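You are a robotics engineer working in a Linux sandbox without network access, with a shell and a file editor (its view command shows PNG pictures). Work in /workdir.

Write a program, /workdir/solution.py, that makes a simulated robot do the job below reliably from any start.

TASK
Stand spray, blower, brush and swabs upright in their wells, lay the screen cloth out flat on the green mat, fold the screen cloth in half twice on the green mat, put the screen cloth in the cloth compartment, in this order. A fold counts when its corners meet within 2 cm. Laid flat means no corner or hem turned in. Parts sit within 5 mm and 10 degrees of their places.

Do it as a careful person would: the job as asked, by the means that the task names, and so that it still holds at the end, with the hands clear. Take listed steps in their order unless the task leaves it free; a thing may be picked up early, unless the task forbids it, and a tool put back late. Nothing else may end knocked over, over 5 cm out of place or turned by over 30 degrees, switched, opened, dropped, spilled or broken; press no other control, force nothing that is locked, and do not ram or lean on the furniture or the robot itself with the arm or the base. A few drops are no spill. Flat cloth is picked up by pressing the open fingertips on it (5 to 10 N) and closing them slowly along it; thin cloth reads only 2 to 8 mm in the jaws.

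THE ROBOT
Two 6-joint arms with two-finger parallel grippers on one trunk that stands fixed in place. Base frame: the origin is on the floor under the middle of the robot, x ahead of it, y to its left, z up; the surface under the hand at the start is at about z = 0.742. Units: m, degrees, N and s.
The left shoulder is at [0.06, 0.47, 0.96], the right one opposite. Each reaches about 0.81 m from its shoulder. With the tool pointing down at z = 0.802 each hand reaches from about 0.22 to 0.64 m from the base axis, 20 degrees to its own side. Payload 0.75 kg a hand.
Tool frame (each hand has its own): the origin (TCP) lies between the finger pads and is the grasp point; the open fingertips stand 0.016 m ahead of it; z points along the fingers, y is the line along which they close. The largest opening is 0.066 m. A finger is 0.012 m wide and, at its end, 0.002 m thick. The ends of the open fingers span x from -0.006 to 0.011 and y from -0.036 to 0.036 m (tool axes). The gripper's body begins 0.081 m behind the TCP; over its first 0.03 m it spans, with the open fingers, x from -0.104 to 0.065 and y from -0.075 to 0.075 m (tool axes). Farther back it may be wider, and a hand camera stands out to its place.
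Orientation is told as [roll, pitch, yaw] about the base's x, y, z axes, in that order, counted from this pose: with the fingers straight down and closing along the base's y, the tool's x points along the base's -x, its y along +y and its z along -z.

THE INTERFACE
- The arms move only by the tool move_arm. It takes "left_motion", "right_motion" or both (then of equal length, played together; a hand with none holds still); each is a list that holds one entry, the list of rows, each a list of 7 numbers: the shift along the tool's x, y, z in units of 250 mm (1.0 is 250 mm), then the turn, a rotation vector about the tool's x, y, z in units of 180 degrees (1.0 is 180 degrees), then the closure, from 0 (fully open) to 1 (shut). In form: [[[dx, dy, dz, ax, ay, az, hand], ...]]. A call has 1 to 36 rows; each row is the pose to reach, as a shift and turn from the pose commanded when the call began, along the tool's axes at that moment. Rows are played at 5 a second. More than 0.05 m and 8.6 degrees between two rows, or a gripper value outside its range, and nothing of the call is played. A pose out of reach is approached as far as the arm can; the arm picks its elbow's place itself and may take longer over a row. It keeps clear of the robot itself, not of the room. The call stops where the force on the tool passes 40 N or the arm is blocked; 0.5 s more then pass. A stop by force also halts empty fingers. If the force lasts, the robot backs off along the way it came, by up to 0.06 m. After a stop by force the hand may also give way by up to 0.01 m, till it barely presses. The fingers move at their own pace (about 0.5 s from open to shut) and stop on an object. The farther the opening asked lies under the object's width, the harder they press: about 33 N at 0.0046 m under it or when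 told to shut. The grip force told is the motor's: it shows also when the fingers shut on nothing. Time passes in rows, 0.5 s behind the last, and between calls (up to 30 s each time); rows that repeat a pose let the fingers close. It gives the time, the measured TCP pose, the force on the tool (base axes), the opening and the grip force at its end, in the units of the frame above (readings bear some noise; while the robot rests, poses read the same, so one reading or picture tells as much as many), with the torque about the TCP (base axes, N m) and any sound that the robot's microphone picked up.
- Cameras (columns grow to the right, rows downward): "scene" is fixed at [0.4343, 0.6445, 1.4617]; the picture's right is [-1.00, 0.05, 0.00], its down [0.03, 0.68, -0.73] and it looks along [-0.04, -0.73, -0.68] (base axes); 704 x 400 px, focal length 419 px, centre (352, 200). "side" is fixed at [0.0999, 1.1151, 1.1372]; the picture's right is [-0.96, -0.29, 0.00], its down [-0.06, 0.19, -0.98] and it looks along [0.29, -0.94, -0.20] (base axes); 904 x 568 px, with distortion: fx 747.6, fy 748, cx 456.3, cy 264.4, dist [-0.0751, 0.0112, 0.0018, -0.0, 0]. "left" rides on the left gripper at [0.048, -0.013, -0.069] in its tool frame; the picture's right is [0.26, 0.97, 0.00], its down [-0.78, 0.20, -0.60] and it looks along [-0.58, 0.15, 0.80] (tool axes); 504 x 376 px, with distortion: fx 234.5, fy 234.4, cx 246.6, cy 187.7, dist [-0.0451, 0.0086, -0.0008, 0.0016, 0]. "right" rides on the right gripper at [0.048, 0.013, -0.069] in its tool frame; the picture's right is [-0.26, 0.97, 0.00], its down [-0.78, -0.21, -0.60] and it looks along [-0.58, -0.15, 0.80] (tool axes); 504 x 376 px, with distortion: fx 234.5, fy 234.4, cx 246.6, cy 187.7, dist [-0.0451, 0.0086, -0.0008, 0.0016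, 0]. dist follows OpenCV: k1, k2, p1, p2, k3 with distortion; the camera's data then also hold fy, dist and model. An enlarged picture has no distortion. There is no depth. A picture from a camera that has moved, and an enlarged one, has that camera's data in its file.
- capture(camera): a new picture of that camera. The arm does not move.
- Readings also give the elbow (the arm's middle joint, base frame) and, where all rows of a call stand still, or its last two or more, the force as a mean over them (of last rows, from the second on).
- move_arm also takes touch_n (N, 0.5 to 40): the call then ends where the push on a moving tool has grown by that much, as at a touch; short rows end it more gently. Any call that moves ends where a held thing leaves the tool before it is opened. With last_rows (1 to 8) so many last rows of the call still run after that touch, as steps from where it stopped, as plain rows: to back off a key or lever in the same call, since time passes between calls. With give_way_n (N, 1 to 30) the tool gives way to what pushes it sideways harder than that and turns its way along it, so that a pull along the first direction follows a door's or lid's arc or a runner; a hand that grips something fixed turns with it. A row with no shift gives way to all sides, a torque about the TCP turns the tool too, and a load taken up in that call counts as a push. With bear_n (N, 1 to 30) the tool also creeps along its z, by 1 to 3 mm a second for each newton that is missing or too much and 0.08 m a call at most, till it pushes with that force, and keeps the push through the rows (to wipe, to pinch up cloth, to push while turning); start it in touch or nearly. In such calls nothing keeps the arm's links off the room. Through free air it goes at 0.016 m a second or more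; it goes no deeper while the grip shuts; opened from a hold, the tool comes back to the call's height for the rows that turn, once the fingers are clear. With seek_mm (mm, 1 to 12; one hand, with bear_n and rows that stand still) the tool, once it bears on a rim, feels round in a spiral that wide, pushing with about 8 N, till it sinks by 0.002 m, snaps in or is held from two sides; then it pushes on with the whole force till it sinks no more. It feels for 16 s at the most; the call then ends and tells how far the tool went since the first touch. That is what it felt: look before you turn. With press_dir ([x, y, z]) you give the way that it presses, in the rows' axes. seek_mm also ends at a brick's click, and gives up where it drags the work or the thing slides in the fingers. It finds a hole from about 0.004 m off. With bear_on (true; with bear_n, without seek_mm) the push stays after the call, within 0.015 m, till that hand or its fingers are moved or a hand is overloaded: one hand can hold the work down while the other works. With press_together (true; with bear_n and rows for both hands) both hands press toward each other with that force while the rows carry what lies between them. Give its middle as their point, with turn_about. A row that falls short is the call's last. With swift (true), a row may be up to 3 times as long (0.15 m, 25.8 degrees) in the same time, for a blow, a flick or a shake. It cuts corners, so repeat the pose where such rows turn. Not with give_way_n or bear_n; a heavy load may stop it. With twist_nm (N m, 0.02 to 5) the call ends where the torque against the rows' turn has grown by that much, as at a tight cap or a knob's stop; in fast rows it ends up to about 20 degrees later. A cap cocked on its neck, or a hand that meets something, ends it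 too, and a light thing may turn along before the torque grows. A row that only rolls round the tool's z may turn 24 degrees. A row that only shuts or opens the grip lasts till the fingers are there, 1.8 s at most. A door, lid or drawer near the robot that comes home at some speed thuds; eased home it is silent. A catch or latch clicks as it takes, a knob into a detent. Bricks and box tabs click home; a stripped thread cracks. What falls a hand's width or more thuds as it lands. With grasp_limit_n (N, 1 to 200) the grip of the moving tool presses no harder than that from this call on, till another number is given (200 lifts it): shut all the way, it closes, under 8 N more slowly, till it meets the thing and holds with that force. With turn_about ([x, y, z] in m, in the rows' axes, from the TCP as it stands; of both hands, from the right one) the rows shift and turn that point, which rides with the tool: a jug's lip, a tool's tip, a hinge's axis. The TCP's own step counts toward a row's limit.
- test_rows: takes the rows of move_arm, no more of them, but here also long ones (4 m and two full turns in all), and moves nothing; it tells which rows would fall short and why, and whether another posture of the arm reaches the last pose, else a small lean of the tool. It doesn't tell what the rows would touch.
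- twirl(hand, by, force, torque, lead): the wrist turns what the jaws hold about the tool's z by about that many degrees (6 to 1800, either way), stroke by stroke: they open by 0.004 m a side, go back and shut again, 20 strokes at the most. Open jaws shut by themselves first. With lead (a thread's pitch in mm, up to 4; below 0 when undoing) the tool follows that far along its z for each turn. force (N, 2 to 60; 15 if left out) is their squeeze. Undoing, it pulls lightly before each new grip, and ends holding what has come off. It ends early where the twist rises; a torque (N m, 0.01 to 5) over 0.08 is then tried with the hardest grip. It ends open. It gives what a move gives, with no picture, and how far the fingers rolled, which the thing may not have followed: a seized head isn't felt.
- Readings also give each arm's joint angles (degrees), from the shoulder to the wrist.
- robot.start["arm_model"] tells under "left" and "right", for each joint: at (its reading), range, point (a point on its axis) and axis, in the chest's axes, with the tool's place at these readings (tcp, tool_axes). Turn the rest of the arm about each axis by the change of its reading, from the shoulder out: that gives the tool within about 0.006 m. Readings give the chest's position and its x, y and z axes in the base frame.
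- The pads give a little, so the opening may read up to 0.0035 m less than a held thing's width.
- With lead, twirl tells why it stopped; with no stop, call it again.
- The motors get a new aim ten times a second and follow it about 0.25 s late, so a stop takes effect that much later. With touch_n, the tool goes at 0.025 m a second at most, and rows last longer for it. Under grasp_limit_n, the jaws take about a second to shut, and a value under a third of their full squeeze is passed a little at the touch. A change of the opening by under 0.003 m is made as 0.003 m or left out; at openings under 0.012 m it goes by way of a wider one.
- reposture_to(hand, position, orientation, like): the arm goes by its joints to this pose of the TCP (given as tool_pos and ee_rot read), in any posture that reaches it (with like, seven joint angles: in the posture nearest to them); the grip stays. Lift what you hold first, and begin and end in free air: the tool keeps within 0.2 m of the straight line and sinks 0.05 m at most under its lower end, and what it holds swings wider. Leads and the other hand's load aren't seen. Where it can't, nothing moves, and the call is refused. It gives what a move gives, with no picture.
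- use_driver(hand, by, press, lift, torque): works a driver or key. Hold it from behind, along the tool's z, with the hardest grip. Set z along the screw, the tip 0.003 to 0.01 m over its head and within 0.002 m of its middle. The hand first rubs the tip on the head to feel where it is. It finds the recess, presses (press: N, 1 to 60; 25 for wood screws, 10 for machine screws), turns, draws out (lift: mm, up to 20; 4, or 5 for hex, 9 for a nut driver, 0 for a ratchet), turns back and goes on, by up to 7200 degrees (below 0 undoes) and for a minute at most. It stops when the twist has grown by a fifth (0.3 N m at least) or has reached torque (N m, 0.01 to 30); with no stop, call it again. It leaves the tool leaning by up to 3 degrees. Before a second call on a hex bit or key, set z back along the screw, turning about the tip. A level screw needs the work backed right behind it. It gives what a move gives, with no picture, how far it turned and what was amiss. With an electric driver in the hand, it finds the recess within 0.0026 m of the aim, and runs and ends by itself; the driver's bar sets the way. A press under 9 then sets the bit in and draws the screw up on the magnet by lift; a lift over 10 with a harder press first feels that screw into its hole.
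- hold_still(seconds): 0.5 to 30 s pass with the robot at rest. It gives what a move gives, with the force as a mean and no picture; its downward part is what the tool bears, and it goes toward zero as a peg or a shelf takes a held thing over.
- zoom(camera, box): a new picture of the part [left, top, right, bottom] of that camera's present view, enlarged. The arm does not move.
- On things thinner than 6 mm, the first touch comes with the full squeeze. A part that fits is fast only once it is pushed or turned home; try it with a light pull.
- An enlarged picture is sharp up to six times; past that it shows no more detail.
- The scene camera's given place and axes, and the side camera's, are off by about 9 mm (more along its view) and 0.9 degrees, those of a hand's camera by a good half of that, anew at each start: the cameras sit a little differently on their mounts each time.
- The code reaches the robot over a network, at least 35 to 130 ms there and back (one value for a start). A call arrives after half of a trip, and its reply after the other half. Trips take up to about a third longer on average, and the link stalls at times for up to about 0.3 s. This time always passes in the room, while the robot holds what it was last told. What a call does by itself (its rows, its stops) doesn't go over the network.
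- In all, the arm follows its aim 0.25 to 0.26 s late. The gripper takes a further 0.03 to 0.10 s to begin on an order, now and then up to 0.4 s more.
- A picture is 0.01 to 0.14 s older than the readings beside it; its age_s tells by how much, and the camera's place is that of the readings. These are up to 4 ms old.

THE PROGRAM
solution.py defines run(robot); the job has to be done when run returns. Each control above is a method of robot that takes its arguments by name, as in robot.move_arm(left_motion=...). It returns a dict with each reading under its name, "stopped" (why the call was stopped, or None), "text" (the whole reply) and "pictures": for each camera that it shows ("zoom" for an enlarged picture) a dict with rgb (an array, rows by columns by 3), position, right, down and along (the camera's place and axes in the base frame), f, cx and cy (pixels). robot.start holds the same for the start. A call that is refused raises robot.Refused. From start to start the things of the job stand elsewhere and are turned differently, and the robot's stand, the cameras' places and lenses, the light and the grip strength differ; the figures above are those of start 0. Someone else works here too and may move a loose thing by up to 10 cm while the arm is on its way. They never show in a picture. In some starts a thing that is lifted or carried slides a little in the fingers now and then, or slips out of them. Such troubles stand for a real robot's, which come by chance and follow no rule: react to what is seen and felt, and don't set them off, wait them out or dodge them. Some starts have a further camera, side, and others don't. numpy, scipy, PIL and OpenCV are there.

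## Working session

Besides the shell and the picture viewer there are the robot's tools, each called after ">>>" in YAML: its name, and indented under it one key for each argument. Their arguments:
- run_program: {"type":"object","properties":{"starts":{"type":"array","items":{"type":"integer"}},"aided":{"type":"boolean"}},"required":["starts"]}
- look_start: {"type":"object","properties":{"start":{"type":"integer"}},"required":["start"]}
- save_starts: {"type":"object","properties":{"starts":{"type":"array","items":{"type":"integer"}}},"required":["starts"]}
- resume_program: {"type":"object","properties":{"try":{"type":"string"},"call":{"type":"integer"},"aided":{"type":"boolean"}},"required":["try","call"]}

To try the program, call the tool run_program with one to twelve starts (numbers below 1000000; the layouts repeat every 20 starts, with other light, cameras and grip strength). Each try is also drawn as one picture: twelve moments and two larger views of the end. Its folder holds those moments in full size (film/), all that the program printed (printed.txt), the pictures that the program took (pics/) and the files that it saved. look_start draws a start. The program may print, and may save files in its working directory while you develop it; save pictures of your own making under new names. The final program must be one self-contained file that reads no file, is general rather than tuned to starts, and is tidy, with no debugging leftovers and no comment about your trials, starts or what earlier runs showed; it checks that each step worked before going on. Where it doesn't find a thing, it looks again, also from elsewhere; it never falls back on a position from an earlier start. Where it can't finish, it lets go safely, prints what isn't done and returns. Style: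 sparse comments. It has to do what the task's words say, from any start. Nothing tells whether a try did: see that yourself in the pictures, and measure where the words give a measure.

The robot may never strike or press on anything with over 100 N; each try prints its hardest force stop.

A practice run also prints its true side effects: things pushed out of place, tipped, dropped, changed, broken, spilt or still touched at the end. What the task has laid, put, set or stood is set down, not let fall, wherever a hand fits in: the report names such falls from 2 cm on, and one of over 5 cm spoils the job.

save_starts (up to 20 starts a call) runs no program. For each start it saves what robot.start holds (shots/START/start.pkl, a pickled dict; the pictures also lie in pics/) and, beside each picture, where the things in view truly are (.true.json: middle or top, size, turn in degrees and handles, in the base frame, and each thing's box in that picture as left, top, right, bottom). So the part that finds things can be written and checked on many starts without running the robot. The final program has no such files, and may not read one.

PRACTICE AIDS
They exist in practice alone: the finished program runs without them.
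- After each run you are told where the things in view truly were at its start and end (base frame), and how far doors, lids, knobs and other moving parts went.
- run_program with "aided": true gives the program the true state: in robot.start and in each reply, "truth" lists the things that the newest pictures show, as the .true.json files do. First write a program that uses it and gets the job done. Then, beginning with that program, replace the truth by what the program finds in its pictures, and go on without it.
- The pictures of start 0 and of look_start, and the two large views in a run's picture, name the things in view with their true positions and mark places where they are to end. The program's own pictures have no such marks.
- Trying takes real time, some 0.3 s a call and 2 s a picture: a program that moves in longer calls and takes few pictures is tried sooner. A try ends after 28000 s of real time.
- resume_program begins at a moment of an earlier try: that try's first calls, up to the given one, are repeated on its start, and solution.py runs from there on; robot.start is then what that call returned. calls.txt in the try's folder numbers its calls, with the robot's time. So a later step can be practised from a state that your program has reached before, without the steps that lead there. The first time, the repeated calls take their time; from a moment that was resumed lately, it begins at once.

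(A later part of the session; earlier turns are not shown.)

View /workdir/tmp/g.png

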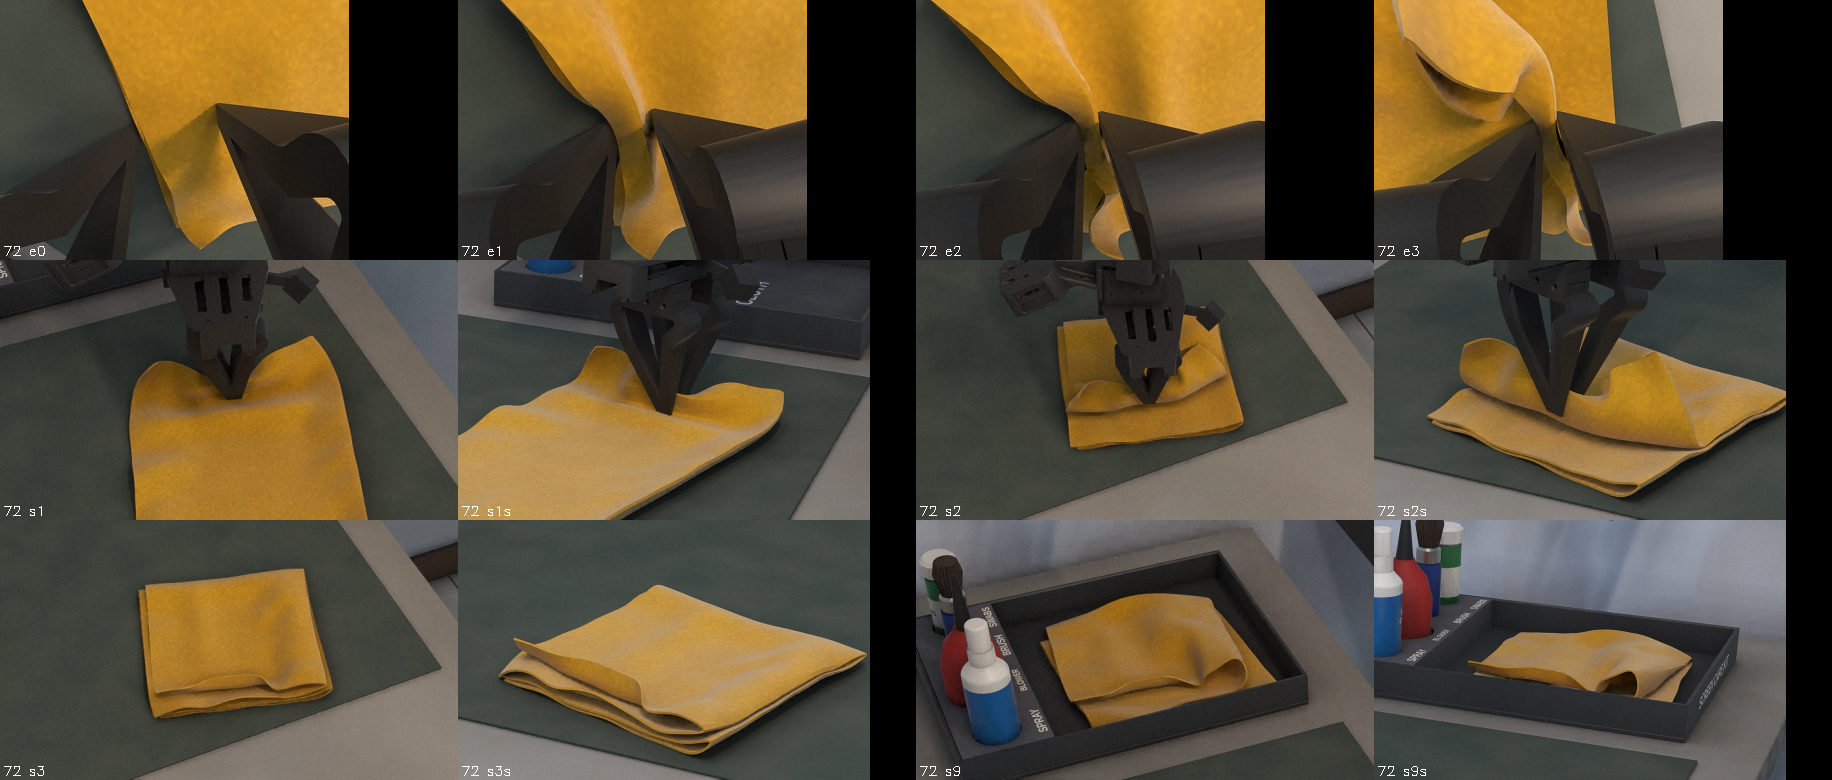

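```bash
cd /workdir; wc -l src/*.py; cat src/i_folds.py
```

```text
   202 src/a_geometry.py
   408 src/b_arms.py
   189 src/c_calibration.py
   295 src/d_items.py
   162 src/e_sheet.py
   386 src/f_wells.py
   142 src/g_fingers.py
   242 src/h_spread.py
   134 src/i_folds.py
    30 src/z_run.py
  2190 total
# ---------------------------------------------------------------- folding and stowing the cloth

HALF = CLOTH / 2
ROUNDS = 30
# How far the sides of a flat cloth may be off in length and in straightness.
FLAT = (0.012, 0.0105)
CLOTH_STEPS = ["lay the cloth out flat", "fold it once", "fold it a second time", "put it in its compartment"]
# The first fold is laid a little askew, which brings the folded edge within the left arm's reach.
FOLD = [(0.0, 0.157), (0.08, 0.147), (0.03, 0.122), (-0.077, 0.04), (-0.117, 0.012)]
FOLD_TURN = -15
TWO_LAYERS = 0.0025
LOOP = 0.04
RIDGE_LIFT = 0.08
# The halves hang apart, and come even as they are dragged over the mat.
DRAG = 0.06


class Folder(Spreader):
    """Spreads the cloth, folds it twice by hanging it doubled, and lays it into the case."""

    def __init__(self, fingers, mat, packer):
        super().__init__(fingers, mat)
        self.packer, self.done, self.tolerance = packer, 0, np.array(FLAT)
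        self.fold, self.margin = Lay(mat, FOLD, FOLD_TURN), 0.007

    def lies_as(self, sheet, depth, width, within):
        """Whether the cloth lies on the mat, about square to it, as a rectangle of this size."""
        log("misfit", depth, width, np.round(sheet.misfit(depth, width), 4), round(sheet.box.yaw, 1))
        return ((np.array(sheet.misfit(depth, width)) < within).all() and abs(sheet.box.yaw) < 28
                and (abs(self.mat.local(sheet.outline)) < self.mat.size / 2 + HALO).all())

    def fold_first(self, sheet):
        """Pinches the cloth up at the middles of its sides, so that it hangs doubled, and lays it down so."""
        options, turn = {}, self.fold.frame.yaw - sheet.box.yaw
        for side, (near, far) in zip(HANDS[::-1], sheet.corners().swapaxes(0, 1)):
            middle = (near + far) / 2 - SIGN[side] * 0.014 * sheet.box.axes[1]
            options[side] = self.fingers.grips(side, [(0, middle, unit(far - near))], (), (0,))
        grips = self.pair_up(options, turn, self.fold)
        if grips is None:
            return self.step(sheet)
        self.fingers.pinch(sheet, grips, LOOP, tries=1)
        self.done, self.margin = 2, 0.007
        self.hang_and_lay(turn, self.fold)

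    def lay_packet(self, frame, x, floor, length, drag=0.0):
        """Lays the packet that hangs from the right hand around this place on a frame's x axis, its fold to the right."""
        end = HALF / 2
        steps = ((end + drag + 0.055, length + 0.045), (end + drag, length + 0.003), (end + drag - 0.035, length - 0.02),
                 (end + 0.03 - length, 0.045), (end - length, 0.016))
        route = [self.fingers.pose("right", at(frame.point([x, y]), floor + height), frame.yaw) for y, height in steps]
        self.around, self.trail = frame.point([x, 0]), unit([1, 1])
        self.fingers.carry(0.12, right=route[:1])
        self.fingers.carry(0.1, right=route[1:])
        self.fingers.release("right", opening=0.035)

    def fold_second(self, strip):
        """The left hand pleats the folded edge and lifts it. The right one takes the ridge of both layers that rises."""
        fingers, rig, (left, right) = self.fingers, self.rig, self.rig.arms.values()
        near, far = strip.corners().mean(1)
        inward = unit(far - near)
        heading, spot = bearing(inward), near + self.margin * inward + 0.002 * left_of(inward)
        pleat = next(filter(left.can, (tipped(at(spot, CLOTH_Z), facing(heading - skew, 35)) for skew in range(0, 13, 2))), None)
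        if pleat is None:
            return self.step(strip)
        rig.park("right")
        fingers.pinch(strip, {"left": Grip(0, pleat, inward)}, 0.046, tries=1)
        spot = fingers.tip("left")[:2]
        if left.gap < TWO_LAYERS:
            self.done, self.margin = 2 if self.margin > 0.003 else 0, self.margin - 0.002
            return fingers.smooth({"left": np.zeros(2)})
        fingers.carry(0.06, left=tipped(at(spot, MAT_Z + RIDGE_LIFT), pleat[1]))
        ridge = tipped(at(spot + 0.048 * inward, MAT_Z + 0.029), facing(heading, -26))
        rig.move(speed=0.2, closures={"right": 1 - 0.05 / JAW}, right=tipped(tip_of(ridge) + at(0.07 * inward, 0.08), facing(heading, -16)))
        rig.move(speed=0.1, close=True, right=backed(ridge, 0.04))
        rig.settle("right")
        rig.move(speed=0.06, close=True, right=ridge)
        rig.settle("right")
        note("ridge", rig, pts=around(at(spot + 0.05 * inward, 0.76), 0.1))
        fingers.clasp("right")
        rig.jaws({"left": 0.025})
        rig.move(speed=0.1, close=True, left=[backed(left.goal, 0.03), raised(backed(left.goal, 0.03), 0.06)])
        rig.park("left")
        self.done = 3 if right.gap > TWO_LAYERS else 0
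        fingers.carry(0.1, right=fingers.pose("right", at(spot + 0.068 * inward, MAT_Z + 0.152), heading))
        note("doubled", rig, pts=around(at(spot + 0.05 * inward, 0.82), 0.12))
        self.lay_packet(self.mat, -0.06, MAT_Z, HALF - 0.03, DRAG)

    def stow(self, packet):
        """Takes the packet by the loop of its fold and lays it into the compartment. Gives whether it lies inside."""
        fingers, packer = self.fingers, self.packer
        packer.find_case()
        fingers.obstacles = packer.obstacles(None)
        case, (start, end) = packer.case, packet.corners().mean(0)
        way = unit(end - start)
        yaw = bearing(way) - 90
        fingers.approach(packet, {"right": fingers.pose("right", at(start + 0.012 * way, MAT_Z), yaw)}, LOOP, 0.006)
        self.rig.settle("right")
        fingers.clasp("right")
        tip = fingers.tip("right")[:2]
        length = (end - tip) @ way
        fingers.carry(0.1, right=[fingers.pose("right", at(tip + ahead * way, MAT_Z + height), yaw)
                                  for ahead, height in ((0.005, 0.05), (0.04, 0.1), (0.05, length + 0.04))])
        note("lifted", self.rig, pts=around(at(tip + 0.05 * way, 0.82), 0.12))
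        self.lay_packet(case, COMPARTMENT[0] + 0.003, FLOOR_Z, length)
        view = packer.find_case()
        packet = sheet_in([view, self.rig.look("scene")], FLOOR_Z + 0.007)
        packer.confirm(view)
        if packet is None:
            return False
        packet.views = [view, view]
        note("stowed", self.rig, packet)
        log("off", packer.case.local(packet.box.centre) - COMPARTMENT, packet.box.yaw - packer.case.yaw, packet.misfit(HALF, HALF))
        return (abs(packer.case.local(packet.outline) - COMPARTMENT).max() < COMPARTMENT_SIZE / 2
                and abs(packet.box.size - HALF).max() < 0.025)

    def work(self):
        for _ in range(ROUNDS):
            sheet = self.look()
            with contextlib.suppress(Lost):
                if self.done == 3 and self.lies_as(sheet, HALF, HALF, 0.03):
                    if self.stow(sheet):
                        return
                elif self.done == 2 and self.lies_as(sheet, HALF, CLOTH, 0.025):
                    self.fold_second(sheet)
                elif self.lies_as(sheet, CLOTH, CLOTH, self.tolerance):
                    self.done = 1
                    self.fold_first(sheet)
                else:
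                    self.done = 0
                    if max(sheet.misfit(CLOTH, CLOTH)) < 0.03:
                        self.tolerance = np.minimum(self.tolerance + 0.002, 1.5 * np.array(FLAT))
                    self.step(sheet)
            self.fingers.put_down()
        raise GiveUp("the cloth could not be folded")
```

```bash
cd /workdir; cat src/g_fingers.py; cat src/z_run.py
```

```text
# ---------------------------------------------------------------- taking and putting down cloth

PINCH = 0.043
PINCH_FORCE = 7
EMPTY = 0.0006
SIGN = {"left": 1, "right": -1}

Grip = namedtuple("Grip", "cost pose way")


def other_than(side):
    return HANDS[side == "left"]


def tipped(point, axes):
    """The pose with the fingertips at this point."""
    return point - TIP * axes[:, 2], axes


def pitched(pose, way, degrees):
    """The pose turned about its fingertips, so that they point more to this way."""
    return tipped(tip_of(pose), rotation(np.radians(-degrees) * at(left_of(way), 0)) @ pose[1])


class Fingers:
    """The two hands as they take, carry and put down cloth."""

    def __init__(self, rig, obstacles):
        self.rig, self.arms, self.obstacles = rig, rig.arms, obstacles
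        self.misses = 0

    def holding(self):
        return [side for side in HANDS if self.arms[side].closure > 0.9]

    def tip(self, side):
        return tip_of(self.arms[side].pose)

    def pose(self, side, point, yaw):
        pose = self.arms[side].reach(point, yaw, ahead=TIP)
        if pose is None:
            raise Lost
        return pose

    def grips(self, side, spots, keys=(), swings=(0, 20, -20)):
        """Grips at these spots from which the keys, as (point, turn), can be reached; the best first."""
        arm, grips = self.arms[side], []
        for (cost, middle, way), swing, turn in itertools.product(spots, swings, (90, -90)):
            closing = bearing(way) + swing
            pose = arm.level(at(middle, CLOTH_Z), closing + turn)
            if pose is None or middle[0] < 0.262 or room([pose, raised(pose, 0.05)], PINCH, self.obstacles) < 0.006:
                continue
            route = [pose, arm.reach(pose[0] + 0.12 * UP, closing + turn)]
            route += [arm.reach(key, closing + turn + more, ahead=TIP) for key, more in keys]
            if all(route):
                rolls = np.array([wrap(arm.yaw(step) - arm.outward(step[0])) for step in route])
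                if abs(np.diff(rolls)).max() < 170:
                    grips.append(Grip(cost + abs(swing) / 10 + lean_of(pose) / 20 + abs(rolls).max() / 120, pose, towards(closing)))
        return sorted(grips, key=lambda grip: grip.cost)

    def approach(self, sheet, poses, opening, height, reach=0.01):
        """Checks from close by where the cloth is, and brings the open fingers down to this height over the poses."""
        rig, over = self.rig, {side: self.arms[side].above(pose, 0.12) for side, pose in poses.items()}
        closures = dict.fromkeys(poses, 1 - opening / JAW)
        if rig.move(speed=0.22, closures=closures, **over):
            rig.park(*poses)
            if rig.move(speed=0.22, closures=closures, **over):
                raise Lost
        if sheet:
            poses = {side: (pose[0] + at(sheet.shift_in(rig.look(side), tip_of(pose)[:2], reach), 0), pose[1])
                     for side, pose in poses.items()}
        stopped = rig.move(speed=0.14, **{side: raised(pose, height + 0.02) for side, pose in poses.items()})
        rig.settle(*poses, within=0.0015)
        if stopped or any(norm(self.arms[side].pose[0] - self.arms[side].goal[0]) > 0.008 for side in poses):
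            raise Lost
        rig.move(speed=0.06, relax=False, **{side: raised(pose, height) for side, pose in poses.items()})

    def pinch(self, sheet, grips, opening=PINCH, height=0.002, tries=3):
        """Presses the open fingertips on the cloth and closes them. A hand that misses tries again farther in."""
        self.misses += 1
        for attempt in range(tries):
            self.approach(sheet, {side: (grip.pose[0] + at(grip.way, 0) * 0.004 * attempt, grip.pose[1])
                                  for side, grip in grips.items()}, opening, height, 0.03 if attempt else 0.01)
            for side in grips:
                self.rig.press(side, PINCH_FORCE, bear_on=True)
            for side in grips:
                for rows in (6, 2, 2):
                    if not self.rig.press(side, PINCH_FORCE, 0.0, rows=rows):
                        break
            goals = {side: self.arms[side].goal for side in grips}
            for lift in (0.004, 0.018):
                self.rig.move(speed=0.06, **{side: raised(goal, lift) for side, goal in goals.items()})
            log("pinched", [(side, self.arms[side].gap) for side in grips])
            grips = {side: grip for side, grip in grips.items() if self.arms[side].gap < EMPTY}
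            if not grips:
                self.misses = 0
                return
        raise Lost

    def clasp(self, side):
        """Closes the fingers round a loop of cloth, without pressing on what lies under it."""
        self.rig.jaws({side: 0.0}, rows=6)
        self.rig.jaws({side: 0.0})
        log("clasped", self.arms[side].gap)

    def carry(self, speed, **routes):
        stopped = self.rig.move(speed=speed, **routes)
        if stopped or any(self.arms[side].gap < EMPTY for side in routes):
            raise Lost

    def smooth(self, shifts, force=4):
        """Presses the held pleats on the mat and opens them, while each hand slides by its shift."""
        plans = {}
        for side, shift in shifts.items():
            arm = self.arms[side]
            self.rig.press(side, force, bear_on=True)
            plans[side] = [(arm.inverse(arm.aim[0] + at(shift, 0) * part, arm.aim[1], arm.wanted), 1 - min(1.0, 2 * part) * PINCH / JAW)
                           for part in np.arange(1, 11) / 10]
        self.rig.send(plans, bear_n=force)
        for side in shifts:
            arm = self.arms[side]
            arm.aim = (at(arm.aim[0], arm.forward(arm.joints)[0][2]), arm.aim[1])
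            arm.goal, arm.wanted, arm.aim_known = arm.pose, arm.joints, False
        self.rig.lift(*shifts)

    def release(self, *sides, opening=0.03):
        if sides:
            self.rig.jaws(dict.fromkeys(sides, opening), rows=3)
            self.rig.lift(*sides)

    def put_down(self):
        """Lays down whatever still hangs from a hand, and lifts both hands clear."""
        self.release(*[side for side in self.holding() if self.arms[side].gap < EMPTY])
        sides = self.holding()
        high = [side for side in sides if self.tip(side)[2] > MAT_Z + 0.04]
        if len(sides) == 1 and high:
            self.rig.park(other_than(sides[0]))
        routes = {side: self.arms[side].reach(np.array([0.45, SIGN[side] * 0.12 - 0.05, MAT_Z + 0.015]),
                                              self.arms[side].yaw(self.arms[side].goal), ahead=TIP) for side in high}
        if routes and all(routes.values()):
            self.rig.move(**routes)
        self.release(*sides)
        self.rig.lift(*HANDS)
# ---------------------------------------------------------------- the job

def withdraw(rig):
    rig.lift(*HANDS, height=TRAVEL_Z)
    rig.park()


def run(robot):
    rig, items, packer, folder = Rig(robot), kit(), None, None
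    try:
        mat = calibrate(rig)
        packer = Packer(rig, mat, items)
        packer.find_case()
        for item in items:
            packer.pack(item)
        packer.heap = packer.heap[:0]
        withdraw(rig)
        folder = Folder(Fingers(rig, packer.obstacles(None)), mat, packer)
        folder.work()
        print("The kit is packed.")
    except Exception as trouble:
        log(traceback.format_exc())
        undone = [f"stand the {item.name} in its well" for item in items if not item.packed]
        undone += CLOTH_STEPS[folder.done if folder else 0:]
        print(f"Stopped: {str(trouble) or type(trouble).__name__}. Not done: {', '.join(undone)}.")
        if packer and packer.held:
            packer.set_down(packer.loose()[0])
        elif folder:
            folder.fingers.put_down()
    withdraw(rig)
```

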